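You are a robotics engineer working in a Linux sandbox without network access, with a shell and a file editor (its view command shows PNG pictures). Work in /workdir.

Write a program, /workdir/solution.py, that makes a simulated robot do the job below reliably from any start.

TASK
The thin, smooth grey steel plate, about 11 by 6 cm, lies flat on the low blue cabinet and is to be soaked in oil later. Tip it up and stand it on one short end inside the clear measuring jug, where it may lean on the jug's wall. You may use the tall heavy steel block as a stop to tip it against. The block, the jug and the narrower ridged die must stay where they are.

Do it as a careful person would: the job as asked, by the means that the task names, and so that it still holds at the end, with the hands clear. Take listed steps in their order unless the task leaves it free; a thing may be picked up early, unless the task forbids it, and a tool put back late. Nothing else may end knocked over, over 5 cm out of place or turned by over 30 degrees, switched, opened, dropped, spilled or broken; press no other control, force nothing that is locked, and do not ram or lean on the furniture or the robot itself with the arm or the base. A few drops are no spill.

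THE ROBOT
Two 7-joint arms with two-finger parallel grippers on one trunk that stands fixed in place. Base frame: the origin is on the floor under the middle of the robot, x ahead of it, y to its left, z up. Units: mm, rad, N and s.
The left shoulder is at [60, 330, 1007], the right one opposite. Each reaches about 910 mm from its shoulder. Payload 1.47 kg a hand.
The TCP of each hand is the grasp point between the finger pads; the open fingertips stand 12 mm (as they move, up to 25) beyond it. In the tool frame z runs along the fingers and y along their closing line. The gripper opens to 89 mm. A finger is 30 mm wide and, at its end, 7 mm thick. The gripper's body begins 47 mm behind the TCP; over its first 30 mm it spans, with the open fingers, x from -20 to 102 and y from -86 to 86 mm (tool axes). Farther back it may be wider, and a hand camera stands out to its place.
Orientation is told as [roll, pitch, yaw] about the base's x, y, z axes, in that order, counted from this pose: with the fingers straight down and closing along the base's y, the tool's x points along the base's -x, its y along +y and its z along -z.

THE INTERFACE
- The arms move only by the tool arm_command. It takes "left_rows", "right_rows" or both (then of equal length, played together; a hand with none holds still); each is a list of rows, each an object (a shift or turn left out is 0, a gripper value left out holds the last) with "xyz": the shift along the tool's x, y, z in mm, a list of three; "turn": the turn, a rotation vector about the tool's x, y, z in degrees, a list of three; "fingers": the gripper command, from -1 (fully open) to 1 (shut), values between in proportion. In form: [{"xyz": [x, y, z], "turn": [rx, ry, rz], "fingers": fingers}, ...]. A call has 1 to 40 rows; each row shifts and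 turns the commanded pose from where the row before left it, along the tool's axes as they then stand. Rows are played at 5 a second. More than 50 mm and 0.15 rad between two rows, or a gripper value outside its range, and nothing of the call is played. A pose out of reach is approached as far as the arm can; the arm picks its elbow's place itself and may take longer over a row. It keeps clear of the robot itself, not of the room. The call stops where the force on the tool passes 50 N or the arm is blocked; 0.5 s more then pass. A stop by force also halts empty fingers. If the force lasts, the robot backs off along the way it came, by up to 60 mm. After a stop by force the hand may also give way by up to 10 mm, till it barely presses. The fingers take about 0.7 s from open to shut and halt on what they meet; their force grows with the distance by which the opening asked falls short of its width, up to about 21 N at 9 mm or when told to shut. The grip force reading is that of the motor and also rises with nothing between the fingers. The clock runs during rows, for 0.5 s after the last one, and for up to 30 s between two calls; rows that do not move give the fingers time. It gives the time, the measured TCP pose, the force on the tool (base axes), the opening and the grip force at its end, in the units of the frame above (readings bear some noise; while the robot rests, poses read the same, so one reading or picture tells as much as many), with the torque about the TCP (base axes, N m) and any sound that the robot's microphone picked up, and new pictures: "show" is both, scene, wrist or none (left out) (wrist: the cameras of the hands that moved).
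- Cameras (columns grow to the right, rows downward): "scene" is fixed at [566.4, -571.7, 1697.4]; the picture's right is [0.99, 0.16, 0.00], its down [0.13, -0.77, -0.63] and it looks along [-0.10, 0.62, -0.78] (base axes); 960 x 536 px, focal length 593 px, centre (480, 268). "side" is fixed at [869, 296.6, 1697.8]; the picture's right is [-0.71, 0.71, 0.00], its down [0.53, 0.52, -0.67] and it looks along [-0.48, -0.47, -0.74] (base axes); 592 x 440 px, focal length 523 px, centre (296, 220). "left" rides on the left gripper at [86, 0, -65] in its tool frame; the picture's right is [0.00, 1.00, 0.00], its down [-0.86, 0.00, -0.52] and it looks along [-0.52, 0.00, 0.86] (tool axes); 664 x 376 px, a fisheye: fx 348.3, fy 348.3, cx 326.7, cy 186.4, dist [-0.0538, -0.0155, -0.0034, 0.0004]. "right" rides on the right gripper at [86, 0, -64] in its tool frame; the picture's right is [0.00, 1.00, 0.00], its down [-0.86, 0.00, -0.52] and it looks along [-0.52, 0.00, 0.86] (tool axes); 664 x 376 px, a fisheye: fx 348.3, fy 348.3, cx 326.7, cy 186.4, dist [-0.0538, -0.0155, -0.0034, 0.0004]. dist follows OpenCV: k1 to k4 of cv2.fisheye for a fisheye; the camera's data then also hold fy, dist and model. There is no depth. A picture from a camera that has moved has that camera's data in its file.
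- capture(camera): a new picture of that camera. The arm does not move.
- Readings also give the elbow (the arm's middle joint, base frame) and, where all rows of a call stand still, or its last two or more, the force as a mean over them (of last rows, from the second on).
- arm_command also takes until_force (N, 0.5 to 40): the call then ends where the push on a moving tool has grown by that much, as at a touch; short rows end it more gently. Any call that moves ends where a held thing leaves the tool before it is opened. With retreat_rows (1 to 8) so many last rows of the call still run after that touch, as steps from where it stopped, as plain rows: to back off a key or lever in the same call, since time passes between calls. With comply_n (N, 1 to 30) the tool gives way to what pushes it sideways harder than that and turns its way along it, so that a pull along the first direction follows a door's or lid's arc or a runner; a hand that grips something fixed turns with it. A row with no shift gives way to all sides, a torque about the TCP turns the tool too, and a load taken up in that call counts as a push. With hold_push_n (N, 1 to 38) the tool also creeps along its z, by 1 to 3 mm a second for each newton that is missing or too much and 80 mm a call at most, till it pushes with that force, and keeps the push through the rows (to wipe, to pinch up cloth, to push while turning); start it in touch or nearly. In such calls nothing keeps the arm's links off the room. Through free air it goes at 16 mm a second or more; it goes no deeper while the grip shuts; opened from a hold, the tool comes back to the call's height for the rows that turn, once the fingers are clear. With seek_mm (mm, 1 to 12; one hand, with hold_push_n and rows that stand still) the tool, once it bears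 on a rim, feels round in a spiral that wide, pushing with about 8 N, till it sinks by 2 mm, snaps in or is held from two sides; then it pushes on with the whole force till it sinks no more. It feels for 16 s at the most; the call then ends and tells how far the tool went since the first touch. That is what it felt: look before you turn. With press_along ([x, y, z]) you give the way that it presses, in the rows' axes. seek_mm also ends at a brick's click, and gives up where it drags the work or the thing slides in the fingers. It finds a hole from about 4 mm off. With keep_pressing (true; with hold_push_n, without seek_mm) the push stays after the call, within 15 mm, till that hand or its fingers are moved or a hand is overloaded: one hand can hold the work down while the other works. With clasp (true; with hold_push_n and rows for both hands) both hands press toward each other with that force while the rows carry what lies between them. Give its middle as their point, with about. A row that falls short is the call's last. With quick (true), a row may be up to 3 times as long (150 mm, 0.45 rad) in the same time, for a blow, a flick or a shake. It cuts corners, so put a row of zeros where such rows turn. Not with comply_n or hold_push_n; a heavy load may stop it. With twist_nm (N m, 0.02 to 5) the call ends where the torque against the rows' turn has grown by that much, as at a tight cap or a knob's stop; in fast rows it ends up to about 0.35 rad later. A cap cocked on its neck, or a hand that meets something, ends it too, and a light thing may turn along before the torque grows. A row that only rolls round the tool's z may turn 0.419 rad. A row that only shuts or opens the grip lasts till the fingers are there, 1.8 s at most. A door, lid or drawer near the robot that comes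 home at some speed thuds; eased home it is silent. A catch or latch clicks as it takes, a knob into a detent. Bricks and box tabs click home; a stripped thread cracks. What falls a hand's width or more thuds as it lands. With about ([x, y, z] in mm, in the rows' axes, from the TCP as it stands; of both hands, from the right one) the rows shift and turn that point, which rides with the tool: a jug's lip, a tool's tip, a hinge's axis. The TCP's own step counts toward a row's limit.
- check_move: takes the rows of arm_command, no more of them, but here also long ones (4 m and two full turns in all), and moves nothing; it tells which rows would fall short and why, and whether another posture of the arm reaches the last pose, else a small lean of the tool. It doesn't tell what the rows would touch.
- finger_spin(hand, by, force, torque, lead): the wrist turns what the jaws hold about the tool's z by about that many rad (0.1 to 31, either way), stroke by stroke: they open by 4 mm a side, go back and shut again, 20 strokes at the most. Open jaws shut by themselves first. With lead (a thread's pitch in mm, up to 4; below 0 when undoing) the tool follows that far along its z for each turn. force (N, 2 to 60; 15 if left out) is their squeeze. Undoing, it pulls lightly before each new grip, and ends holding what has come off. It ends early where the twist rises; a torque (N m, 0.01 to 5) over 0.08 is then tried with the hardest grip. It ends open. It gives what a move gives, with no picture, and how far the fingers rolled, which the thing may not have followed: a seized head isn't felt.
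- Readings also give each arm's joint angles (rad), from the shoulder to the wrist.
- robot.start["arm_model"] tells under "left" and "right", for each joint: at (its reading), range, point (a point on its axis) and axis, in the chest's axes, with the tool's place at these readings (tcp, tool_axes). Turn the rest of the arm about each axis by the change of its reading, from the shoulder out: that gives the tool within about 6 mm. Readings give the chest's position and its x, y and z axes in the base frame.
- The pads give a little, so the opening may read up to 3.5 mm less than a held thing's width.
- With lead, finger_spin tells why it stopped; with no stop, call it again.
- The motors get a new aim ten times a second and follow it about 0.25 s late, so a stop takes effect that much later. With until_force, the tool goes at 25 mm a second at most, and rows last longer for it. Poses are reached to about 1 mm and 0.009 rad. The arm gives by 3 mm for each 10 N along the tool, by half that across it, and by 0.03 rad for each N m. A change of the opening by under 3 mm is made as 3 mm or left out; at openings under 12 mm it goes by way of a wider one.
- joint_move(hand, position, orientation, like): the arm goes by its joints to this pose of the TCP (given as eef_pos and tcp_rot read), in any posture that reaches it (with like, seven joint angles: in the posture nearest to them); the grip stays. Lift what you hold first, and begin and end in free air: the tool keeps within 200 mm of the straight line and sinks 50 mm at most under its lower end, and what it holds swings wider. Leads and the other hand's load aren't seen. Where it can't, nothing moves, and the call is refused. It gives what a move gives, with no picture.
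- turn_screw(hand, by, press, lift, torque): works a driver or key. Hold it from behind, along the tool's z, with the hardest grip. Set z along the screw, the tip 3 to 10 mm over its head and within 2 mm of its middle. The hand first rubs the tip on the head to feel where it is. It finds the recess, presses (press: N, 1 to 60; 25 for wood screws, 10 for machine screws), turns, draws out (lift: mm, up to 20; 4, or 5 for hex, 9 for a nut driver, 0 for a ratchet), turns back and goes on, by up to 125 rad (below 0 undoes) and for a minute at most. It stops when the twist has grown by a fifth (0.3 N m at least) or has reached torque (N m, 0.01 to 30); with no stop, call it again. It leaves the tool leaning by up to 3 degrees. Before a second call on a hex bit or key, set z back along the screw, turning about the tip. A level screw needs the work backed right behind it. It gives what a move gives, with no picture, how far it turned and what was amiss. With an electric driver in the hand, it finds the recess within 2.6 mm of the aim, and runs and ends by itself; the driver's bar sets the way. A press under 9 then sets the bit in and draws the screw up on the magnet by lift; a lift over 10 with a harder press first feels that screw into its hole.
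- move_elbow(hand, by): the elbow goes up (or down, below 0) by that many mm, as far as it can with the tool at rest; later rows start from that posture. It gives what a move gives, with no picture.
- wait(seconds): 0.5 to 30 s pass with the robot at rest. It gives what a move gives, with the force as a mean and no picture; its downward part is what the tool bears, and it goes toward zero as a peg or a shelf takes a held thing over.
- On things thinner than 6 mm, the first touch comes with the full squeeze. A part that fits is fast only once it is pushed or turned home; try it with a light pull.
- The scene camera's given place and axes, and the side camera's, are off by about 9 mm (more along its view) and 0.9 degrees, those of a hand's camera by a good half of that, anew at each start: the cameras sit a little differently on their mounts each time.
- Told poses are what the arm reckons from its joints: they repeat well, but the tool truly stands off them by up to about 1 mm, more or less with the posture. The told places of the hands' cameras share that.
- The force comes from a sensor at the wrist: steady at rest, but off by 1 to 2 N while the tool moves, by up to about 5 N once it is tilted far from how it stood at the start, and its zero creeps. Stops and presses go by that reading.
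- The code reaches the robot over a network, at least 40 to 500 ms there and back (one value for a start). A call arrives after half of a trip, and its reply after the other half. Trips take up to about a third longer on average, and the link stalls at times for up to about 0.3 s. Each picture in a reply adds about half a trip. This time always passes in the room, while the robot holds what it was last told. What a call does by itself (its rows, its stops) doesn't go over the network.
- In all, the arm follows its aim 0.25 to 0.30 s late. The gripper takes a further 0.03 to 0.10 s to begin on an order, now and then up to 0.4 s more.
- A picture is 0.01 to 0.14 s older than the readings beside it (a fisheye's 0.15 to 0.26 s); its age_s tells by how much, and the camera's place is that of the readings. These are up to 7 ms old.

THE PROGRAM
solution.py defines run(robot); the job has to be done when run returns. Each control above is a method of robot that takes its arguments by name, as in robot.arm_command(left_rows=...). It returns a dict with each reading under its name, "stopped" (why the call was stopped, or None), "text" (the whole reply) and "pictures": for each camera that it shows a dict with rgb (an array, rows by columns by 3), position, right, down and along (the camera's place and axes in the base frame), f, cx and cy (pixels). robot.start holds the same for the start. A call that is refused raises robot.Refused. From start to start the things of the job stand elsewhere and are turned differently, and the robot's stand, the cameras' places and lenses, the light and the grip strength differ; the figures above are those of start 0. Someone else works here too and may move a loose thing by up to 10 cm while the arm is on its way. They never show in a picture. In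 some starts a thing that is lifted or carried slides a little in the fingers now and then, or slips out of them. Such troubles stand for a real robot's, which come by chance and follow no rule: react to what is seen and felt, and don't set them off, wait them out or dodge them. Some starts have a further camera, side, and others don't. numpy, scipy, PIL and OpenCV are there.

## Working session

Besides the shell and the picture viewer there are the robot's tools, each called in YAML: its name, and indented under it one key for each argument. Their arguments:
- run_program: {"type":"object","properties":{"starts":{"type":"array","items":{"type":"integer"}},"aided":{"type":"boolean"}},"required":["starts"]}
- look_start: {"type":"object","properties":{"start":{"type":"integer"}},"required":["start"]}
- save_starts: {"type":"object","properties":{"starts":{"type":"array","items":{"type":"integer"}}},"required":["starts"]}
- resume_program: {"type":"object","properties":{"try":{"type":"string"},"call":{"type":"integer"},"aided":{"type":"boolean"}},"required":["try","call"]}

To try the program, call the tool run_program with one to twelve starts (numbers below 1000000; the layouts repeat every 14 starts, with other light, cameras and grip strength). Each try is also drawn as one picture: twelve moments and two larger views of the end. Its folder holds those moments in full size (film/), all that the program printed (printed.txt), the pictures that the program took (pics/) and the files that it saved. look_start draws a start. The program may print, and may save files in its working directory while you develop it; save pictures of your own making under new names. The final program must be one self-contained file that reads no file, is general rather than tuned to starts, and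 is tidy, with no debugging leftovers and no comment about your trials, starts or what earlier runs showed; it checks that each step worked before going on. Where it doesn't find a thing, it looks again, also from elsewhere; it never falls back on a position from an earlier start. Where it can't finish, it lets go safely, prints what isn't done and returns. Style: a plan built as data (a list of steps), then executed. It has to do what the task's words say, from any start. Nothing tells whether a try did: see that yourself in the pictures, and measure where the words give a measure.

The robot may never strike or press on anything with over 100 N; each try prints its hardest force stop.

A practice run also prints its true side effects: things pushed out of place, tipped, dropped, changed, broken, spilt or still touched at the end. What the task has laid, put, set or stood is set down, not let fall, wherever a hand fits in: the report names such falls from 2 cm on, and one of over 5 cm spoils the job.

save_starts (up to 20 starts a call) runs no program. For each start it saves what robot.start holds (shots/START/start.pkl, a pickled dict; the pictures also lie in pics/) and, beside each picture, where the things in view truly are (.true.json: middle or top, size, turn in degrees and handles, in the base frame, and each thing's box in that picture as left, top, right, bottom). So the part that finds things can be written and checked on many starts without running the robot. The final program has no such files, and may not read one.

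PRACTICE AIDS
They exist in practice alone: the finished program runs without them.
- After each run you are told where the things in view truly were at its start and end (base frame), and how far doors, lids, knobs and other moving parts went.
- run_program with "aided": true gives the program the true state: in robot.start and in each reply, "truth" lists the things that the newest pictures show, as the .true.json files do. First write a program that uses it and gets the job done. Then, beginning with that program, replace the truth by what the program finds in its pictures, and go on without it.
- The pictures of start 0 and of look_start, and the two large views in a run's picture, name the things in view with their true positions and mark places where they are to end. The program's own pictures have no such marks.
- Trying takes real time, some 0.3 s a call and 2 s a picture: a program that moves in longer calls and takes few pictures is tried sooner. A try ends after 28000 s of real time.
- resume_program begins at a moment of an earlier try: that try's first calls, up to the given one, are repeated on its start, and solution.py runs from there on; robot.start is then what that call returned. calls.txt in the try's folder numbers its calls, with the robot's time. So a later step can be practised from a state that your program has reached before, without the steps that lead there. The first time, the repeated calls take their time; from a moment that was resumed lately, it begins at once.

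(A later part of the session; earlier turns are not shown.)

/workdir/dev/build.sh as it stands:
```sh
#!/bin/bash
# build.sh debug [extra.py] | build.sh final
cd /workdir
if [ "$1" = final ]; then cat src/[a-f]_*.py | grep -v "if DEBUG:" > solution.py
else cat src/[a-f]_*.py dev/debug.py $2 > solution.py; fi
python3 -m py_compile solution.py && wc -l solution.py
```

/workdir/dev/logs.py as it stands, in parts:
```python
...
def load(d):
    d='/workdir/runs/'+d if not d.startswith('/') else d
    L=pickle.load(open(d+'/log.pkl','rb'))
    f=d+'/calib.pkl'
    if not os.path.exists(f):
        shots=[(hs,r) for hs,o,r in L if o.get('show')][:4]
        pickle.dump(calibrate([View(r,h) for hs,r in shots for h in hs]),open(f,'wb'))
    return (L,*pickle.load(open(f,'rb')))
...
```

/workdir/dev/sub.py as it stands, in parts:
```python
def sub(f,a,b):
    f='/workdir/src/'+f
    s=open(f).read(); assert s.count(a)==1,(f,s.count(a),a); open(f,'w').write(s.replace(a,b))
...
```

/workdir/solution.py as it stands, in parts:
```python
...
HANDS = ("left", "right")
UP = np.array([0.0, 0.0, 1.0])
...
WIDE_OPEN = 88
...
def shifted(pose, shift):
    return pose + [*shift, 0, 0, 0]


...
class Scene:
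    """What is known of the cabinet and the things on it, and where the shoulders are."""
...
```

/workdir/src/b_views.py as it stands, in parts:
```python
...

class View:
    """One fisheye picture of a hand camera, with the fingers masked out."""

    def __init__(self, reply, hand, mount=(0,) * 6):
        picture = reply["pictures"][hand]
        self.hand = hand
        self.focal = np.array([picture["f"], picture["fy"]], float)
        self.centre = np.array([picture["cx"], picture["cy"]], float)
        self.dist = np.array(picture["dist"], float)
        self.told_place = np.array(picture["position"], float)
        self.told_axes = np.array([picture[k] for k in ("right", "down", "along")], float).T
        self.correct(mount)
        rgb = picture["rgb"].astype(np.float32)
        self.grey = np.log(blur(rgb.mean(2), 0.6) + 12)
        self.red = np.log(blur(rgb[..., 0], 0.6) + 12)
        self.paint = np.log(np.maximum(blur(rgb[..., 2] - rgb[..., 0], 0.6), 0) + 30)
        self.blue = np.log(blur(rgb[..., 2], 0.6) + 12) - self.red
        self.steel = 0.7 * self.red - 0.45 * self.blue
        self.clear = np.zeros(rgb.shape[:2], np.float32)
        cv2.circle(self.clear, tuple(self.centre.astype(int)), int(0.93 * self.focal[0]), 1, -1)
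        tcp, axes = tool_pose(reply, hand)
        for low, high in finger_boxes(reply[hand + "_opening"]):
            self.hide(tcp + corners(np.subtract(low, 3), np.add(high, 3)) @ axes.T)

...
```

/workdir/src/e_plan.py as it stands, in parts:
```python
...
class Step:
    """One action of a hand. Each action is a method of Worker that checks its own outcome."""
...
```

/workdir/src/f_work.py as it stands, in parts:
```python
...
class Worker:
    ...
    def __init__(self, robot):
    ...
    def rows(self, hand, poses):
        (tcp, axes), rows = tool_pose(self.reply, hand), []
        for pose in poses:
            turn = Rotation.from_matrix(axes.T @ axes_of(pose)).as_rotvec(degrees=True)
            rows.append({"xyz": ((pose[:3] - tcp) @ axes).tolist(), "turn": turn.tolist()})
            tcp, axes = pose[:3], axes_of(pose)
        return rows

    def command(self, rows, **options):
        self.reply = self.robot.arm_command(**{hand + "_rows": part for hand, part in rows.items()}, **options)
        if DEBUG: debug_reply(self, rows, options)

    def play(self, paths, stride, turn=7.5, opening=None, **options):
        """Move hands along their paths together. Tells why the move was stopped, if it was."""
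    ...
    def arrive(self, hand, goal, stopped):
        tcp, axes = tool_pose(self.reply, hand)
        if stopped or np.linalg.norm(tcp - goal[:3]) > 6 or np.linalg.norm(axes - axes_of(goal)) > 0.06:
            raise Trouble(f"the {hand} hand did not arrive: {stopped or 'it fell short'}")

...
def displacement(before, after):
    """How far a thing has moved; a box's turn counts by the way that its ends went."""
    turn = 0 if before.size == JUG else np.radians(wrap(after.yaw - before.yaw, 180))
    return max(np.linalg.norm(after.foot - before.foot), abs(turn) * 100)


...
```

```bash
cd /workdir && sed -n 420,905p solution.py
```

```text
def find_all(views, height):
    """The cabinet and what stands on it, by name; things not seen are left out."""
    cabinet = find(views, CABINET, np.array([*SEARCH_MIDDLE, height]), 150)
    if cabinet is None:
        return None, {}

    def on_cabinet(size, apart_from=None):
        def allowed(points):
            apart = apart_from is None or jug_distance(apart_from, points) > 0
            return (cabinet.inset(points) > 0) & apart
        return find(views, size, cabinet.foot, max(CABINET) / 2 + 20, allowed)

    things = {name: on_cabinet(size) for name, size in
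              (("jug", JUG), ("block", BLOCK), ("die", DIE), ("bin", BIN))}
    plates = [on_cabinet(size, things["jug"]) for size in (PLATE, PLATE_ON_EDGE, PLATE_ON_END)]
    if things["jug"]:
        plates.append(find(views, PLATE_ON_END, things["jug"].foot + UP * JUG_FLOOR, 30, least=FAINT))
    things["plate"] = max(filter(None, plates), key=lambda plate: plate.score, default=None)
    return cabinet, {name: thing for name, thing in things.items() if thing}


# ---------------------------------------------------------------- the hand among the things
# A pose is [x, y, z, heading, lean, spin]: the TCP, the direction in which the fingers lean
# away from straight down, by how much, and the turn about them (0: the camera is on top).

HAND_BOXES = [((-20, -50, -85), (20, 50, -47)),       # palm
              ((-37, -56, -150), (37, 56, -85)),      # body
              ((-58, -20, -130), (-37, 20, -82)),     # box on its back
              ((66, -22, -85), (102, 22, -47)),       # camera
              ((37, -8, -125), (75, 8, -85)),         # its stalk
              ((-48, -48, -215), (48, 48, -150))]     # flange
WRIST_BACK, WRIST_ASIDE, WRIST_RADIUS = 247, 76, 50   # the wrist joint, from the TCP
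WRIST = np.array([WRIST_ASIDE * toward(angle) - WRIST_BACK * UP for angle in range(0, 360, 30)])
ARM_REACH = 638                                       # shoulder to wrist, short of stretched
WIDE_OPEN = 88
MARGIN = 4                                            # kept between the hand and the things
SLIDE = 10                                            # kept besides round a plate that may slide


def axes_of(pose):
    heading, lean, spin = pose[3:]
    return Rotation.from_euler("ZYZ", [heading, 180 - lean, spin + 180], degrees=True).as_matrix()


def pose_with(point, at, heading, lean, spin=0):
    """The pose that brings a point of the tool frame to a place."""
    pose = np.array([0, 0, 0, heading, lean, spin], float)
    pose[:3] = at - axes_of(pose) @ point
    return pose


def shifted(pose, shift):
    return pose + [*shift, 0, 0, 0]


def backed(pose, by):
    return shifted(pose, -by * axes_of(pose)[:, 2])


def densify(path, stride, turn):
    """Poses along a path, after its first, at most so many mm and degrees apart."""
    poses = []
    for a, b in zip(path, path[1:]):
        heading, lean, spin = b[3:] - a[3:]
        cosines = np.cos(np.radians([a[4], b[4]]))
        angle = np.sqrt(heading ** 2 + lean ** 2 + spin ** 2 - 2 * min(heading * spin * cosines))
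        count = max(1, int(np.ceil(max(np.linalg.norm(b[:3] - a[:3]) / stride, angle / turn))))
        poses += list(np.linspace(a, b, count + 1)[1:])
    return poses


def box_points(low, high, spacing=18):
    """Points over the surface of a box."""
    ticks = [np.linspace(a, b, 1 + int(np.ceil((b - a) / spacing))) for a, b in zip(low, high)]
    points = np.array(list(product(*ticks)))
    return points[(np.isclose(points, low) | np.isclose(points, high)).any(1)]


@cache
def hand_points(opening):
    return np.vstack([box_points(*box) for box in HAND_BOXES + finger_boxes(opening)])


def jug_distance(jug, points):
    """Distance from the jug with its spout and handle, taken as solid and a little larger."""
    local = points - jug.foot
    radius = np.interp(local[..., 2], [0, JUG[2]], [JUG_BASE, JUG[0] / 2])
    body = np.maximum(np.hypot(local[..., 0], local[..., 1]) - radius, local[..., 2] - JUG[2])
    across = Thing(jug.foot + toward(jug.yaw) * (JUG_HANDLE - JUG_SPOUT) / 2, jug.yaw,
                   (JUG_HANDLE + JUG_SPOUT, 26, JUG[2]))
    return np.minimum(body, across.distance(points)) - 8


@dataclass(frozen=True)
class Load:
    """The plate as it sits in the fingers, in the tool frame."""
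    middle: np.ndarray
    axes: np.ndarray
    size: tuple

    @classmethod
    def gripped(cls, plate, pose):
        axes = axes_of(pose)
        return cls((plate.middle - pose[:3]) @ axes, axes.T @ about("z", plate.yaw), plate.size)

    @property
    def width(self):
        return self.size[np.abs(self.axes[1]).argmax()]

    @property
    def points(self):
        half = np.array(self.size) / 2
        return self.middle + box_points(-half, half) @ self.axes.T

    def over(self, place, gap, heading, lean, spin=0):
        """The pose that holds the plate's middle over a place, its lowest corner a gap above."""
        rise = axes_of([0, 0, 0, heading, lean, spin])[2] @ self.axes
        return pose_with(self.middle, place + UP * (gap + np.abs(rise) @ self.size / 2), heading, lean, spin)

    def rested(self, pose, height):
        """The plate once it is let go from this pose onto a support of this height."""
        axes = axes_of(pose) @ self.axes
        upright = np.abs(axes[2]).argmax()
        short, long = sorted({0, 1, 2} - {upright}, key=lambda k: self.size[k])
        middle = pose[:3] + axes_of(pose) @ self.middle
        return Thing(np.array([*middle[:2], height]), bearing(axes[:, long]),
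                     (self.size[long], self.size[short], self.size[upright]))


@dataclass
class Scene:
    """What is known of the cabinet and the things on it, and where the shoulders are."""
    shoulders: dict
    cabinet: Thing = None
    things: dict = field(default_factory=dict)

    @property
    def height(self):
        return self.cabinet.foot[2]

    def with_plate(self, plate):
        return replace(self, things={**self.things, "plate": plate})

    def plate_in_jug(self):
        offset = self.things["plate"].foot - self.things["jug"].foot
        return self.things["plate"].size == PLATE_ON_END and np.hypot(*offset[:2]) < JUG_BASE

    def stretch(self, hand, place):
        return np.hypot(*(place - self.shoulders[hand])[:2])

    def hands_for(self, place):
        """Both hands, the one with the nearer shoulder first."""
        return sorted(HANDS, key=lambda hand: self.stretch(hand, place))

    def outward(self, hand, place):
        return bearing(place - self.shoulders[hand])

    def reaches(self, hand, pose):
        offset, along = pose[:3] - self.shoulders[hand], axes_of(pose)[:, 2]
        aside = np.linalg.norm(np.cross(offset, along))
        return np.hypot(offset @ along - WRIST_BACK, aside - WRIST_ASIDE) <= ARM_REACH

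    def distance(self, points, ignore=()):
        """Distance of points from the cabinet's lip and from the things on the cabinet."""
        gaps = [np.maximum(self.cabinet.inset(points) - 5, points[..., 2] - self.cabinet.top[2])]
        gaps += [jug_distance(thing, points) if name == "jug" else thing.distance(points)
                 for name, thing in self.things.items() if name not in ignore]
        return np.min(gaps, 0)

    def passable(self, hand, path, opening, load=None, ignore=(), margin=MARGIN):
        """Whether a path is in reach and the hand, with its load, keeps clear along it."""
        poses = [path[0], *densify(path, 20, 12)]
        if not all(self.reaches(hand, pose) for pose in poses):
            return False

        def swept(points):
            return np.array([pose[:3] + points @ axes_of(pose).T for pose in poses])

        def gaps(points, ignore):
            return self.distance(points, ignore).min(1) - margin

        if load:
            ignore = (*ignore, "plate")
            round_load = gaps(swept(load.points), ignore)
            leaving = round_load[0] - 2 + 2 * np.arange(len(poses))     # it may start close to a thing
            if (round_load < np.minimum(SLIDE, leaving)).any():
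                return False
        body, wrist = swept(hand_points(opening)), swept(WRIST)
        forearm = wrist + 45 * UP - 90 * toward(self.outward(hand, path[-1][:3]))
        return (body[..., 2].min() > self.height and wrist[..., 2].min() > self.height + WRIST_RADIUS
                and gaps(np.hstack([wrist, forearm]), ignore).min() >= WRIST_RADIUS
                and gaps(body, ignore).min() >= 0)

    def route(self, hand, start, goal, opening):
        """Waypoints for an empty hand: out from among the things, then straight or over them."""
        def raised(pose):
            pose = shifted(pose, UP * max(0, self.height + 260 - pose[2]))
            while not self.reaches(hand, pose):
                pose = shifted(pose, -10 * toward(self.outward(hand, pose[:3])))
            return pose

        out = [] if self.passable(hand, [start], opening, margin=20) else [backed(start, 80)]
        start = (out or [start])[0]
        for via in ([], [raised(start)], [raised(goal)]):
            if self.passable(hand, [start, *via, goal], opening, margin=15):
                return [*out, *via, goal]
        return [*out, raised(start), raised(goal), goal]

    def spots(self, room):
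        """Places on the cabinet with at least this much room round them, and the room at each."""
        places = level_grid(self.cabinet.foot, max(CABINET) / 2, 20).reshape(-1, 3)
        rooms = self.distance(places, ignore=["plate"])
        keep = (rooms >= room) & (self.cabinet.inset(places) >= room)
        return places[keep], np.minimum(rooms, self.cabinet.inset(places))[keep]


# ---------------------------------------------------------------- planning

SURVEY = [{"left": [600, 270, 1220, -80, 50, 0], "right": [600, -190, 1200, 80, 50, 0]},
          {"left": [700, 200, 1190, -10, 33, 0], "right": [680, -130, 1170, 10, 33, 0]},
          {"left": [540, 150, 1220, -20, 18, 0], "right": [540, -130, 1170, 20, 18, 0]}]
REST = {"left": np.array([660, 400, 1170, -10, 20, 0.0]), "right": np.array([660, -400, 1170, 10, 20, 0.0])}
POSTURE = [0.3, 0.2, -0.4, 1.5, 0, 1, 0]        # joint angles at rest: the elbow up, far from all limits
FREE_AIR = 1090                                 # above this height a hand may swing freely

TIP_LEAN = 50           # a half turn of the hand at this lean swaps level and upright
FETCH_LEANS = (20, 30, 40, 5, 60)
CARRY_GAP = 38          # under the plate while it is carried over the cabinet
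RIM_GAP = 28            # under the plate while it is carried over the jug's rim
TIP_GAP = 2             # under the fingertips when they are beside the lying plate
EASY_STRETCH = 700      # from the shoulder, seen from above, up to which a hand can stay steep
FACE_OPENING, LET_GO_OPENING = 50, 22


@dataclass(frozen=True)
class Step:
    """One action of a hand. Each action is a method of Worker that checks its own outcome."""
    action: str
    hand: str
    path: tuple = ()
    opening: float = None
    thing: str = None
    height: float = None


@dataclass(frozen=True)
class Grip:
    hand: str
    pose: np.ndarray
    opening: float
    stand_off: float
    load: Load

    @property
    def ready(self):
        return backed(self.pose, self.stand_off)

    def fits(self, scene, margin=MARGIN):
        return (scene.passable(self.hand, [self.ready, self.pose], self.opening, margin=margin)
                and scene.passable(self.hand, [self.pose], self.load.width, ignore=["plate"]))


def plain_grips(scene, hand, lean, margin=MARGIN):
    """Grips across the middle of the plate, the fingers leaning along the length of its foot."""
    plate = scene.things["plate"]
    outward = scene.outward(hand, plate.foot)
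    for turn in sorted((wrap(plate.yaw + half - outward) for half in (0, 180)), key=abs):
        heading = outward + turn
        if plate.size == PLATE:
            behind = toward(heading) * 15 * max(0, 1 - lean / 47)
            pose = pose_with([-15, 0, fingertip(PLATE[1])], plate.foot - behind + UP * TIP_GAP, heading, lean)
        else:
            pose = pose_with([0, 0, 26], plate.top - UP * 30, heading, lean)
        load = Load.gripped(plate, pose)
        for opening in (WIDE_OPEN, 76) if plate.size == PLATE else (FACE_OPENING,):
            grip = Grip(hand, pose, opening, 100, load)
            if abs(turn) < 125 and grip.fits(scene, margin):
                yield grip
                break


def rim_clearance(lean):
    """How high above the TCP the lowest edge of the leaning hand's body is."""
    cos, sin = np.cos(np.radians(lean)), np.sin(np.radians(lean))
    return min(40 * cos - 10 * sin, 47 * cos - 20 * sin, 82 * cos - 58 * sin)


def jug_grips(scene, hands=HANDS):
    """Grips on the faces of the standing plate with which it can be set down in the jug.

    They are as upright as the reach allows and as deep as the jug's rim allows.
    """
    plate, jug = scene.things["plate"], scene.things["jug"]
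    for lean, hand in product(range(15, 51, 5), hands):
        outward = scene.outward(hand, plate.foot)
        heading = outward + wrap(plate.yaw - outward, 180)
        cos, sin = np.cos(np.radians(lean)), np.sin(np.radians(lean))
        above = JUG[2] - JUG_FLOOR - PLATE[0] + MARGIN - rim_clearance(lean)
        above = min(above, 25 * cos + 15 * sin - 16)
        pose = np.array([*(plate.top + UP * above - toward(heading) * 14 * sin), heading, lean, 0])
        grip = Grip(hand, pose, FACE_OPENING, 70, Load.gripped(plate, pose))
        if (column(scene, hand, grip.load, plate.foot, heading, lean) and grip.fits(scene)
                and jug_column(scene, hand, grip.load, lean)):
            yield grip


def column(scene, hand, load, place, heading, lean, low=0):
    """Poses that raise the upright plate over a place till it clears the jug's rim, or None.

    Higher up the hand leans further where it could not reach otherwise.
    """
    poses = []
    for gap in np.linspace(low, JUG[2] + RIM_GAP, 6):
        most = 0 if gap == low else 4 + gap / 9
        tilted = (load.over(place, gap, heading, lean + tilt) for tilt in np.arange(0, most + 1))
        poses.append(next((pose for pose in tilted if scene.reaches(hand, pose)), None))
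    return None if any(pose is None for pose in poses) else poses


def jug_column(scene, hand, load, lean):
    jug = scene.things["jug"]
    poses = column(scene, hand, load, jug.foot, scene.outward(hand, jug.foot), lean, JUG_FLOOR)
    return poses if poses and scene.passable(hand, poses, LET_GO_OPENING, ignore=["jug", "plate"]) else None


def carry_path(scene, grip, place, heading, lean, spin):
    """Lift, carry low while turning to the given angles, and come to rest on a place; or None."""
    start, lifted = scene.things["plate"].foot, []
    for part in np.linspace(0, 1, 9):
        angles = grip.pose[3:] + part * ([heading, lean, spin] - grip.pose[3:])
        lifted.append(grip.load.over(start + part * (place - start), CARRY_GAP, *angles))
    rest = grip.load.over(place, 0, heading, lean, spin)
    then = scene.with_plate(grip.load.rested(rest, scene.height))
    if (then.passable(grip.hand, [rest, backed(rest, 100)], grip.opening)
            and scene.passable(grip.hand, [*lifted, rest], grip.load.width, grip.load)):
        return lifted, rest
    return None


def rest_step(scene, hand, pose):
    goal = REST[hand]
    return Step("rest", hand, scene.route(hand, pose, goal, WIDE_OPEN) if scene.things else [goal])


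def approach_steps(scene, poses, hand, ready, opening):
    """Send the other hand to rest, bring this one before the plate, and look."""
    other, = set(HANDS) - {hand}
    return [rest_step(scene, other, poses[other]),
            Step("move", hand, scene.route(hand, poses[hand], ready, opening), opening),
            Step("look", hand, thing="plate")]


def take_steps(scene, poses, grip):
    return approach_steps(scene, poses, grip.hand, grip.ready, grip.opening) + [
        Step("move", grip.hand, [backed(grip.pose, 60)]),
        Step("creep", grip.hand, [grip.pose]),
        Step("look", grip.hand),
        Step("grip", grip.hand)]


def move_plate_steps(scene, poses, grip, lifted, rest):
    hand = grip.hand
    may_topple = grip.load.width == PLATE[1] and grip.load.rested(rest, scene.height).size == PLATE_ON_END
    return take_steps(scene, poses, grip) + [
        Step("lift", hand, lifted[:1]),
        Step("move", hand, lifted[1:]),
        Step("stand" if may_topple else "set_down", hand, [rest]),
        Step("let_go", hand, opening=grip.opening, height=scene.height),
        Step("move", hand, [backed(rest, 100)])]


def tip_plans(scene, poses, hand):
    """Tip the lying plate onto a short end, at a free spot where it can be taken to the jug."""
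    plate, jug = scene.things["plate"], scene.things["jug"]
    across = 90 if plate.size == PLATE else 0
    choices = []
    for (place, room), taker in product(zip(*scene.spots(60)), HANDS):
        strain = sum(max(0, scene.stretch(*reach) - EASY_STRETCH)
                     for reach in ((hand, place), (taker, place), (taker, jug.foot)))
        cost = (2 * max(0, 130 - room) + 1.5 * max(0, 150 - jug_distance(jug, place)) + 1.5 * strain
                + 0.3 * np.linalg.norm(place - plate.foot) + 0.3 * np.linalg.norm(place - jug.foot))
        for turn in range(-60, 61, 15):
            heading = scene.outward(hand, place) + turn
            askew = wrap(heading + across - scene.outward(taker, place), 180)
            choices.append((cost + (turn ** 2 + askew ** 2) / 60, place, heading, taker))
    choices.sort(key=lambda choice: choice[0])
    for grip in plain_grips(scene, hand, TIP_LEAN):
        for _, place, heading, taker in choices[:1000]:
            standing = scene.with_plate(Thing(place, heading + across, PLATE_ON_END))
            first = 180 if heading > scene.outward(hand, place) else -180
            paths = [carry_path(scene, grip, place, heading, 90 - TIP_LEAN, spin) for spin in (first, -first)]
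            if any(paths) and any(jug_grips(standing, [taker])):
                yield from (move_plate_steps(scene, poses, grip, *path) for path in paths if path)


def well_placed(scene, hand):
    """Whether the grip for the plate's next stage fits where it is, with room to spare."""
    if scene.things["plate"].size == PLATE_ON_END:
        return any(jug_grips(scene))
    return any(plain_grips(scene, hand, TIP_LEAN, margin=10))


def fetch_plans(scene, poses, hand):
    """Put the plate down again as it is, at a free spot where the grip for its next stage fits."""
    plate = scene.things["plate"]
    places, rooms = scene.spots(75)
    strains = [max(0, scene.stretch(hand, place) - EASY_STRETCH) for place in places]
    costs = 2 * np.maximum(0, 130 - rooms) + 0.5 * np.linalg.norm(places - plate.foot, axis=1) + strains
    for lean in FETCH_LEANS:
        grips = plain_grips(scene, hand, lean)
        for grip, place, turn in product(grips, places[costs.argsort()], (0, 30, -30, 60, -60)):
            heading = scene.outward(hand, place) + turn
            path = carry_path(scene, grip, place, heading, lean, 0)
            if path and well_placed(scene.with_plate(Thing(place, heading, plate.size)), hand):
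                yield move_plate_steps(scene, poses, grip, *path)


def slide_ways(scene):
    """Free straight ways for the plate to spots where some grip fits, the shortest first."""
    plate = scene.things["plate"]
    outline = plate.middle + Load(0, about("z", plate.yaw), plate.size).points
    for way in sorted(scene.spots(60)[0] - plate.foot, key=np.linalg.norm):
        gaps = scene.distance(outline + np.linspace(0 * way, way, 12)[:, None], ignore=["plate"]).min(1)
        then = scene.with_plate(replace(plate, foot=plate.foot + way))
        grips = (any(plain_grips(then, hand, lean, margin=12)) for lean in FETCH_LEANS for hand in HANDS)
        if np.linalg.norm(way) > 35 and gaps.min() > min(gaps[0] - 1, 10) and any(grips):
            yield way


def slide_plans(scene, poses, hand):
    """Slide a plate that no grip fits into the open, with the shut fingertips pressed on it."""
    plate = scene.things["plate"]
    spots = [(0, 0), (30, 0), (-30, 0)] + ([(0, 18), (0, -18)] if plate.size == PLATE else [])
    ways = list(islice(slide_ways(scene), 20))
    for spot, lean, turn, way in product(spots, (30, 15, 45, 60), (0, 30, -30, 60, -60, 90, -90), ways):
        on = pose_with([-15, 0, fingertip(0)], plate.top + about("z", plate.yaw) @ [*spot, 0],
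                       scene.outward(hand, plate.foot) + turn, lean)
        ready, above = backed(on, 100), shifted(on, UP * 12)
        end, done = shifted(on, way), shifted(ready, way)
        if (scene.passable(hand, [ready, done], WIDE_OPEN)
                and scene.passable(hand, [ready, above, on, end, done], 0, ignore=["plate"])):
            yield approach_steps(scene, poses, hand, ready, WIDE_OPEN) + [
                Step("move", hand, [ready], 0),
                Step("move", hand, [above]),
                Step("slide", hand, [on, end]),
                Step("move", hand, [done]),
                Step("move", hand, [done], WIDE_OPEN),
                Step("follow", hand, thing="plate")]


def jug_steps(scene, hand, load, pose):
    """Carry the upright plate from this pose over the rim and set it down in the jug; or None."""
    lean = np.degrees(np.arccos(abs(load.axes[2, 2])))
    down = jug_column(scene, hand, load, lean)
    held = load.rested(pose, scene.height)
    up = column(scene, hand, load, held.foot, pose[3], lean)
    if not (down and up and scene.passable(hand, [up[-1], down[-1]], load.width, load)):
        return None
    up = [higher for higher in up if higher[2] > pose[2] + 10]
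    hover, entered, low, floor = down[-1], down[-3], down[1], down[0]
    short = max(0, scene.things["jug"].top[2] + MARGIN - floor[2] - rim_clearance(lean))
    return [Step("move", hand, [*up, hover]),
            Step("look", hand, thing="jug"),
            Step("creep", hand, [entered]),
            Step("move", hand, [down[2], low]),
            Step("set_down", hand, [floor]) if short < 1 else Step("lower", hand, [shifted(floor, UP * short)]),
            Step("let_go", hand, opening=LET_GO_OPENING, height=scene.height + JUG_FLOOR),
            Step("move", hand, down[1:]),
            Step("follow", hand, thing="plate")]


def insert_plans(scene, poses):
    """Take the standing plate by its faces and set it down in the jug."""
    for grip in jug_grips(scene, scene.hands_for(scene.things["jug"].foot)):
        lifted = grip.load.over(scene.things["plate"].foot, CARRY_GAP, *grip.pose[3:])
        steps = jug_steps(scene, grip.hand, grip.load, lifted)
        if steps:
            yield take_steps(scene, poses, grip) + [Step("lift", grip.hand, [lifted])] + steps


def plans(scene, poses):
    """Lists of steps that go on from the plate's present state, the most direct first."""
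    plate, stages = scene.things["plate"], (tip_plans, fetch_plans, slide_plans)
    if plate.size == PLATE_ON_END:
        stages = (fetch_plans,)
        yield from insert_plans(scene, poses)
```

```bash
cd /workdir && sed -n 905,1225p solution.py; cat dev/sub.py
```

```text
        yield from insert_plans(scene, poses)
    for stage, hand in product(stages, scene.hands_for(plate.foot)):
        yield from islice(stage(scene, poses, hand), 8)


# ---------------------------------------------------------------- doing

SAFE_TILT = 4.5         # the standing plate would topple from about 7 degrees on
MOST_STAGES, MOST_TROUBLES = 40, 7


class Trouble(Exception):
    """A step's check failed: the rest of the plan is void and the cabinet is surveyed anew."""


class Changed(Trouble):
    """A thing was seen somewhere else than planned for; planning anew is enough."""


class Worker:
    """Plays steps on the robot and keeps track of what they did to the scene."""

    def __init__(self, robot):
        self.robot, self.reply = robot, robot.start
        chest, axes = np.array(robot.start["chest position"]), np.array(robot.start["chest axes"])
        self.scene = Scene({hand: chest + robot.start["arm_model"][hand]["point"][0] @ axes for hand in HANDS})
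        self.aims = dict(REST)
        self.first_views = [View(robot.start, hand) for hand in HANDS]
        self.mounts = self.height = None
        self.surveyed = False
        self.holder = self.load = self.tare = None
        self.trail = []                     # the poses passed since the plate was gripped

    # ---- moving

    def pose(self, hand):
        """The measured pose, its angles wound like those last aimed at."""
        tcp, axes = tool_pose(self.reply, hand)
        aim = self.aims[hand]
        lean = np.degrees(np.arccos(np.clip(-axes[2, 2], -1, 1)))
        heading = aim[3] + wrap(bearing(axes[:, 2]) - aim[3]) * (lean > 3)
        spin = bearing(axes[:, 0] @ axes_of([0, 0, 0, heading, lean, 0]))
        return np.array([*tcp, heading, lean, aim[5] + wrap(spin - aim[5])])

    def poses(self):
        return {hand: self.pose(hand) for hand in HANDS}

    def rows(self, hand, poses):
        (tcp, axes), rows = tool_pose(self.reply, hand), []
        for pose in poses:
            turn = Rotation.from_matrix(axes.T @ axes_of(pose)).as_rotvec(degrees=True)
            rows.append({"xyz": ((pose[:3] - tcp) @ axes).tolist(), "turn": turn.tolist()})
            tcp, axes = pose[:3], axes_of(pose)
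        return rows

    def command(self, rows, **options):
        self.reply = self.robot.arm_command(**{hand + "_rows": part for hand, part in rows.items()}, **options)

    def play(self, paths, stride, turn=7.5, opening=None, **options):
        """Move hands along their paths together. Tells why the move was stopped, if it was."""
        tracks = {hand: densify([self.pose(hand), *path], stride, turn) for hand, path in paths.items()}
        for first in range(0, max(map(len, tracks.values())), 38):
            parts = {hand: track[first:first + 38] or track[-1:] for hand, track in tracks.items()}
            count = max(map(len, parts.values())) + (0 if options else 2)
            rows = {hand: (self.rows(hand, part) + [{}] * count)[:count] for hand, part in parts.items()}
            if opening is not None:
                rows = {hand: [{**row, "fingers": 1 - opening / 44} for row in part] for hand, part in rows.items()}
            self.command(rows, **options)
            for hand, part in parts.items():
                self.note_progress(hand, part)
            if self.load and self.reply[self.holder + "_opening"] < self.load.width - 6:
                self.holder = self.load = None
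                raise Trouble("the plate slipped out of the fingers")
            if self.reply["stopped"]:
                return self.reply["stopped"]
        return None

    def note_progress(self, hand, poses):
        """Remember how far along these poses the hand got."""
        tcp, axes = tool_pose(self.reply, hand)
        gaps = [np.linalg.norm(pose[:3] - tcp) + 50 * np.linalg.norm(axes_of(pose) - axes) for pose in poses]
        passed = poses[:np.argmin(gaps) + 1]
        self.aims[hand] = passed[-1]
        if hand == self.holder:
            self.trail += passed

    def arrive(self, hand, goal, stopped):
        tcp, axes = tool_pose(self.reply, hand)
        if stopped or np.linalg.norm(tcp - goal[:3]) > 6 or np.linalg.norm(axes - axes_of(goal)) > 0.06:
            raise Trouble(f"the {hand} hand did not arrive: {stopped or 'it fell short'}")

    def playable(self, steps):
        """Whether the arm that handles the plate can follow the whole plan."""
        hand = steps[-1].hand
        path = [self.pose(hand)] + [pose for step in steps if step.hand == hand for pose in step.path]
        reply = self.robot.check_move(**{hand + "_rows": self.rows(hand, densify(path, 400, 45))[:40]})
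        return "fall short" not in reply["text"]

    def view(self, hand):
        self.command({hand: [{}] * 2}, show="wrist")
        view = View(self.reply, hand, self.mounts[hand])
        if hand == self.holder:
            tcp, axes = tool_pose(self.reply, hand)
            view.hide(tcp + self.load.points @ axes.T)
        return view

    # ---- the actions that steps name

    def move(self, step):
        there = np.abs(np.array(step.path) - self.pose(step.hand)).max() < 2 and step.opening is None
        if not there:
            stride = 30 if step.hand == self.holder else 42
            self.arrive(step.hand, step.path[-1], self.play({step.hand: step.path}, stride, opening=step.opening))

    def rest(self, step):
        """Leave the things by the step's path. High above them, go by the joints: that unwinds the arm."""
        hand, goal = step.hand, REST[step.hand]
        if self.pose(hand)[2] < FREE_AIR:
            self.play({hand: step.path}, 42)
        if self.pose(hand)[2] < FREE_AIR:
            raise Trouble(f"the {hand} hand did not get clear of the things")
        if np.abs(np.subtract(self.reply[hand + "_joint angles"], POSTURE)).max() > 0.4:
            with suppress(self.robot.Refused):
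                self.reply = self.robot.joint_move(hand=hand, position=goal[:3].tolist(),
                                                   orientation=roll_pitch_yaw(axes_of(goal)), like=POSTURE)
                self.aims[hand] = goal
        self.move(replace(step, path=[goal]))

    def feel(self, hand, path, stride, force):
        """Move slowly along a path; tells whether something stands in the way.

        A plate that slides in the fingers jerks them too, so a touch has to be felt twice.
        """
        touched = np.full(3, np.inf)
        for _ in range(6):
            if not self.play({hand: path}, stride, until_force=force):
                return False
            before, touched = touched, self.pose(hand)[:3]
            if np.linalg.norm(touched - before) < 2:
                break
        return True

    def creep(self, step):
        """Move slowly where nothing should be touched."""
        touch = self.feel(step.hand, step.path, 10, 5)
        self.arrive(step.hand, step.path[-1], touch and "it touched something")

    def look(self, step):
        """Check that the step's thing is where the plan has it, and that no other is seen elsewhere."""
        view, changes = self.view(step.hand), []
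        for name, thing in self.scene.things.items():
            if name == "bin" or (name == "plate" and self.load):
                continue
            least, tolerance = (SURE, 3) if name == step.thing else (0.8, 10)
            seen = find_again(view, thing, least)
            if seen is None and name == step.thing:
                raise Trouble(f"the {name} is no longer in sight")
            if seen and displacement(thing, seen) > tolerance:
                self.scene.things[name] = seen
                changes.append(f"the {name} is {displacement(thing, seen):.0f} mm from where it was taken to be")
        if changes:
            raise Changed("; ".join(changes))

    def follow(self, step):
        """See where the step's thing has come to be."""
        seen = find_again(self.view(step.hand), self.scene.things[step.thing])
        if seen is None:
            raise Trouble(f"the {step.thing} is not in sight where it was left")
        self.scene.things[step.thing] = seen

    def grip(self, step):
        pose = self.pose(step.hand)
        load = Load.gripped(self.scene.things["plate"], pose)
        self.tare = self.reply[step.hand + "_wrist_force"][2]
        self.command({step.hand: [{"fingers": 1}]})
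        opening = self.reply[step.hand + "_opening"]
        if not -4 < opening - load.width < 2.5:
            self.command({step.hand: [{"fingers": 1 - min(load.width + 30, WIDE_OPEN) / 44}]})
            raise Trouble(f"the fingers shut to {opening:.0f} mm, not to {load.width} mm")
        self.holder, self.load, self.trail = step.hand, load, [pose]

    def lift(self, step):
        self.arrive(step.hand, step.path[-1], self.play({step.hand: step.path}, 12))
        weight = self.tare - self.reply[step.hand + "_wrist_force"][2]
        if not 0.5 < weight / PLATE_WEIGHT < 2:
            raise Trouble(f"the hand bears {weight:.1f} N, which is not the plate's weight")

    def set_down(self, step):
        """Lower the plate until its support bears it."""
        if not self.feel(step.hand, [shifted(step.path[-1], -UP * 7)], 4, 3.5):
            raise Trouble("the plate found no support where it was lowered")

    def stand(self, step):
        """Set the plate down on its short end. If it has turned in the fingers, turn it upright."""
        self.set_down(step)
        hand, pose = step.hand, self.pose(step.hand)
        plate = self.load.rested(pose, self.height)
        tilt = upright_tilt(self.view(hand), plate.middle, pose[3])
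        if abs(tilt) > SAFE_TILT:
            righted = pose_with((plate.foot - pose[:3]) @ axes_of(pose), plate.foot, *pose[3:] + [0, tilt, 0])
            if not self.scene.passable(hand, [righted], self.load.width, ignore=["plate"]):
                raise Trouble("the plate has turned too far in the fingers")
            self.load = Load.gripped(plate, righted)
            self.execute([Step("move", hand, [shifted(righted, UP * 10)]), Step("set_down", hand, [righted])])

    def lower(self, step):
        """Lower the plate as far as the hand fits in; a touch may end that sooner."""
        self.feel(step.hand, step.path, 4, 3.5)

    def let_go(self, step):
        self.command({step.hand: [{"fingers": 1 - step.opening / 44}]})
        if self.reply[step.hand + "_opening"] < self.load.width + 4:
            raise Trouble("the fingers did not open")
        self.scene.things["plate"] = self.load.rested(self.pose(step.hand), step.height)
        self.holder = self.load = None

    def slide(self, step):
        """Press the fingertips on the plate, draw it along and lift them off."""
        hand, (on, end), plate = step.hand, step.path, self.scene.things["plate"]
        if not self.feel(hand, [shifted(on, -UP * 6)], 4, 4):
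            raise Trouble("the fingertips did not meet the plate")
        way, here = (end - on)[:3], self.pose(hand)
        self.play({hand: [here] * 5 + [shifted(here, way)]}, 6,
                  hold_push_n=14, press_along=(-UP @ axes_of(here)).tolist())
        self.play({hand: [shifted(self.pose(hand), UP * 30)]}, 10)
        self.scene.things["plate"] = replace(plate, foot=plate.foot + way)

    # ---- the job

    def execute(self, steps):
        for step in steps:
            getattr(self, step.action)(step)

    def withdraw(self):
        """Put a held plate back the way it came, and take both hands clear."""
        if self.load:
            hand, home = self.holder, self.trail[0]
            back = [pose for pose in self.trail[::-1] if pose[2] > home[2] + 25] or [self.pose(hand)]
            self.execute([Step("move", hand, back),
                          Step("set_down", hand, [home]),
                          Step("let_go", hand, opening=min(self.load.width + 30, WIDE_OPEN), height=self.height)])
        self.execute([rest_step(self.scene, hand, pose) for hand, pose in self.poses().items()])

    def survey(self):
        """Find everything afresh; if something is missing, look once more from other places."""
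        self.withdraw()
        views, self.first_views = self.first_views, []
        for shift in ([0, 0, 0], [-50, 0, -60]):
            for station in SURVEY:
                goals = {hand: shifted(np.array(pose, float), shift) for hand, pose in station.items()}
                stopped = self.play({hand: [goal] for hand, goal in goals.items()}, 42, opening=WIDE_OPEN)
                for hand, goal in goals.items():
                    self.arrive(hand, goal, stopped)
                self.command({hand: [{}] * 2 for hand in HANDS}, show="wrist")
                views += [View(self.reply, hand, self.mounts[hand] if self.mounts else (0,) * 6) for hand in HANDS]
            if self.mounts is None:
                self.mounts, self.height = calibrate(views) or (None, None)
            cabinet, things = find_all(views, self.height) if self.mounts else (None, {})
            missing = sorted({"plate", "jug", "block", "die"} - set(things))
            if not missing:
                break
            views = views if self.mounts is None else []
        if {"plate", "jug"} & set(missing):
            raise Trouble("not found: " + ", ".join(missing))
        self.scene.cabinet = cabinet
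        self.scene.things.update(things)
        self.withdraw()
        self.surveyed = True

    def plan(self):
        """The steps of the next stage."""
        scene, poses = self.scene, self.poses()
        if self.load:
            steps = jug_steps(scene, self.holder, self.load, poses[self.holder])
            choices = [steps] if steps else []
        else:
            choices = plans(scene, poses)
        for steps in choices:
            if self.playable(steps):
                return steps
        raise Trouble("no way was found to go on from here")

    def advance(self):
        """Plan the next stage and do it. Tells instead when the plate has been seen in the jug."""
        if not self.surveyed:
            self.survey()
        if self.load is None and self.scene.plate_in_jug():
            return True
        self.execute(self.plan())
        return False


def displacement(before, after):
    """How far a thing has moved; a box's turn counts by the way that its ends went."""
    turn = 0 if before.size == JUG else np.radians(wrap(after.yaw - before.yaw, 180))
    return max(np.linalg.norm(after.foot - before.foot), abs(turn) * 100)


def run(robot):
    worker, troubles, done = Worker(robot), 0, False
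    for _ in range(MOST_STAGES):
        try:
            done = worker.advance()
        except Changed as change:
            print(f"Planning anew: {change}.")
        except (Trouble, robot.Refused) as trouble:
            print(f"Looking again: {trouble}.")
            worker.surveyed, troubles = False, troubles + 1
        if done or troubles > MOST_TROUBLES:
            break
    for _ in range(3):
        try:
            worker.withdraw()
            break
        except (Trouble, robot.Refused) as trouble:
            print(f"The hands are not clear yet: {trouble}.")
    print("The plate stands in the jug." if done else "Not done: the plate was not seen to stand in the jug.")
def sub(f,a,b):
    f='/workdir/src/'+f
    s=open(f).read(); assert s.count(a)==1,(f,s.count(a),a); open(f,'w').write(s.replace(a,b))
def between(f,a,b,new):
    f='/workdir/src/'+f
    s=open(f).read(); i=s.index(a); j=s.index(b,i) if b else len(s); open(f,'w').write(s[:i]+new+s[j:])
```

```bash
cd /workdir && cp solution.py dev/solution_before_tidy.py && cat > /tmp/tidy.py <<'EOF'
exec(open('/workdir/dev/sub.py').read())
sub('e_plan.py','''    return [Step("move", hand, [*up, hover]),
''','''    land = Step("set_down", hand, [floor]) if short < 1 else Step("lower", hand, [shifted(floor, UP * short)])
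    return [Step("move", hand, [*up, hover]),
''')
sub('e_plan.py','''            Step("set_down", hand, [floor]) if short < 1 else Step("lower", hand, [shifted(floor, UP * short)]),
''','''            land,
''')
sub('f_work.py','''        self.scene = Scene({hand: chest + robot.start["arm_model"][hand]["point"][0] @ axes for hand in HANDS})
''','''        arms = robot.start["arm_model"]
        self.scene = Scene({hand: chest + arms[hand]["point"][0] @ axes for hand in HANDS})
''')
sub('f_work.py','''        self.reply = self.robot.arm_command(**{hand + "_rows": part for hand, part in rows.items()}, **options)
''','''        named = {hand + "_rows": part for hand, part in rows.items()}
        self.reply = self.robot.arm_command(**named, **options)
''')
sub('f_work.py','''                rows = {hand: [{**row, "fingers": 1 - opening / 44} for row in part] for hand, part in rows.items()}
''','''                rows = {hand: [{**row, **fingers(opening)} for row in part] for hand, part in rows.items()}
''')
sub('f_work.py','''            self.command({step.hand: [{"fingers": 1 - min(load.width + 30, WIDE_OPEN) / 44}]})
''','''            self.command({step.hand: [fingers(load.width + 30)]})
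''')
sub('f_work.py','''        self.command({step.hand: [{"fingers": 1}]})
''','''        self.command({step.hand: [fingers(0)]})
''')
sub('f_work.py','''        self.command({step.hand: [{"fingers": 1 - step.opening / 44}]})
''','''        self.command({step.hand: [fingers(step.opening)]})
''')
sub('f_work.py','''class Worker:
''','''def fingers(opening):
    """The row that asks for this opening, or for the widest there is."""
    return {"fingers": 1 - 2 * min(opening, WIDE_OPEN) / WIDE_OPEN}


class Worker:
''')
sub('f_work.py','''            self.arrive(step.hand, step.path[-1], self.play({step.hand: step.path}, stride, opening=step.opening))
''','''            stopped = self.play({step.hand: step.path}, stride, opening=step.opening)
            self.arrive(step.hand, step.path[-1], stopped)
''')
sub('f_work.py','''                changes.append(f"the {name} is {displacement(thing, seen):.0f} mm from where it was taken to be")
''','''                changes.append(f"the {name} is {displacement(thing, seen):.0f} mm from its planned place")
''')
sub('f_work.py','''opening=min(self.load.width + 30, WIDE_OPEN), height=self.height)])''','''opening=self.load.width + 30, height=self.height)])''')
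sub('f_work.py','''                views += [View(self.reply, hand, self.mounts[hand] if self.mounts else (0,) * 6) for hand in HANDS]
''','''                views += [View(self.reply, hand, (self.mounts or NO_ERRORS)[hand]) for hand in HANDS]
''')
sub('f_work.py','''[View(robot.start, hand) for hand in HANDS]''','''[View(robot.start, hand, NO_ERRORS[hand]) for hand in HANDS]''')
sub('b_views.py','''    def __init__(self, reply, hand, mount=(0,) * 6):''','''    def __init__(self, reply, hand, mount):''')
sub('b_views.py','''class View:
''','''NO_ERRORS = dict.fromkeys(HANDS, (0,) * 6)      # the cameras' mounts before they are calibrated


class View:
''')
EOF
python3 /tmp/tidy.py && dev/build.sh final && awk 'length>110 {print FILENAME": "FNR": "length}' solution.py; grep -n -i "debug\|truth\|open(\|start [0-9]" solution.py; diff dev/solution_before_tidy.py solution.py; python3 -m pyflakes solution.py 2>/dev/null; grep -n "^# ----" -A3 solution.py | head -40
```

```text
1233 solution.py
116a117,119
> NO_ERRORS = dict.fromkeys(HANDS, (0,) * 6)      # the cameras' mounts before they are calibrated
> 
> 
120c123
<     def __init__(self, reply, hand, mount=(0,) * 6):
---
>     def __init__(self, reply, hand, mount):
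880a884
>     land = Step("set_down", hand, [floor]) if short < 1 else Step("lower", hand, [shifted(floor, UP * short)])
885c889
<             Step("set_down", hand, [floor]) if short < 1 else Step("lower", hand, [shifted(floor, UP * short)]),
---
>             land,
923a928,932
> def fingers(opening):
>     """The row that asks for this opening, or for the widest there is."""
>     return {"fingers": 1 - 2 * min(opening, WIDE_OPEN) / WIDE_OPEN}
> 
> 
930c939,940
<         self.scene = Scene({hand: chest + robot.start["arm_model"][hand]["point"][0] @ axes for hand in HANDS})
---
>         arms = robot.start["arm_model"]
>         self.scene = Scene({hand: chest + arms[hand]["point"][0] @ axes for hand in HANDS})
932c942
<         self.first_views = [View(robot.start, hand) for hand in HANDS]
---
>         self.first_views = [View(robot.start, hand, NO_ERRORS[hand]) for hand in HANDS]
961c971,972
<         self.reply = self.robot.arm_command(**{hand + "_rows": part for hand, part in rows.items()}, **options)
---
>         named = {hand + "_rows": part for hand, part in rows.items()}
>         self.reply = self.robot.arm_command(**named, **options)
971c982
<                 rows = {hand: [{**row, "fingers": 1 - opening / 44} for row in part] for hand, part in rows.items()}
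---
>                 rows = {hand: [{**row, **fingers(opening)} for row in part] for hand, part in rows.items()}
1017c1028,1029
<             self.arrive(step.hand, step.path[-1], self.play({step.hand: step.path}, stride, opening=step.opening))
---
>             stopped = self.play({step.hand: step.path}, stride, opening=step.opening)
>             self.arrive(step.hand, step.path[-1], stopped)
1064c1076
<                 changes.append(f"the {name} is {displacement(thing, seen):.0f} mm from where it was taken to be")
---
>                 changes.append(f"the {name} is {displacement(thing, seen):.0f} mm from its planned place")
1079c1091
<         self.command({step.hand: [{"fingers": 1}]})
---
>         self.command({step.hand: [fingers(0)]})
1082c1094
<             self.command({step.hand: [{"fingers": 1 - min(load.width + 30, WIDE_OPEN) / 44}]})
---
>             self.command({step.hand: [fingers(load.width + 30)]})
1115c1127
<         self.command({step.hand: [{"fingers": 1 - step.opening / 44}]})
---
>         self.command({step.hand: [fingers(step.opening)]})
1145c1157
<                           Step("let_go", hand, opening=min(self.load.width + 30, WIDE_OPEN), height=self.height)])
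---
>                           Step("let_go", hand, opening=self.load.width + 30, height=self.height)])
1159c1171
<                 views += [View(self.reply, hand, self.mounts[hand] if self.mounts else (0,) * 6) for hand in HANDS]
---
>                 views += [View(self.reply, hand, (self.mounts or NO_ERRORS)[hand]) for hand in HANDS]
41:# ---------------------------------------------------------------- geometry
42-
43-def about(axis, degrees):
44-    return Rotation.from_euler(axis, degrees, degrees=True).as_matrix()
--
115:# ---------------------------------------------------------------- pictures
116-
117-NO_ERRORS = dict.fromkeys(HANDS, (0,) * 6)      # the cameras' mounts before they are calibrated
118-
--
181:# ---------------------------------------------------------------- calibration
182-
183-def paint_pattern(view, grid):
184-    """The stains on blue paint as they would lie on this grid, and where they are seen."""
--
255:# ---------------------------------------------------------------- finding things
256-
257-@dataclass(frozen=True)
258-class Outline:
--
444:# ---------------------------------------------------------------- the hand among the things
445-# A pose is [x, y, z, heading, lean, spin]: the TCP, the direction in which the fingers lean
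446-# away from straight down, by how much, and the turn about them (0: the camera is on top).
447-
--
639:# ---------------------------------------------------------------- planning
640-
641-SURVEY = [{"left": [600, 270, 1220, -80, 50, 0], "right": [600, -190, 1200, 80, 50, 0]},
642-          {"left": [700, 200, 1190, -10, 33, 0], "right": [680, -130, 1170, 10, 33, 0]},
--
914:# ---------------------------------------------------------------- doing
915-
916-SAFE_TILT = 4.5         # the standing plate would topple from about 7 degrees on
917-MOST_STAGES, MOST_TROUBLES = 40, 7
```

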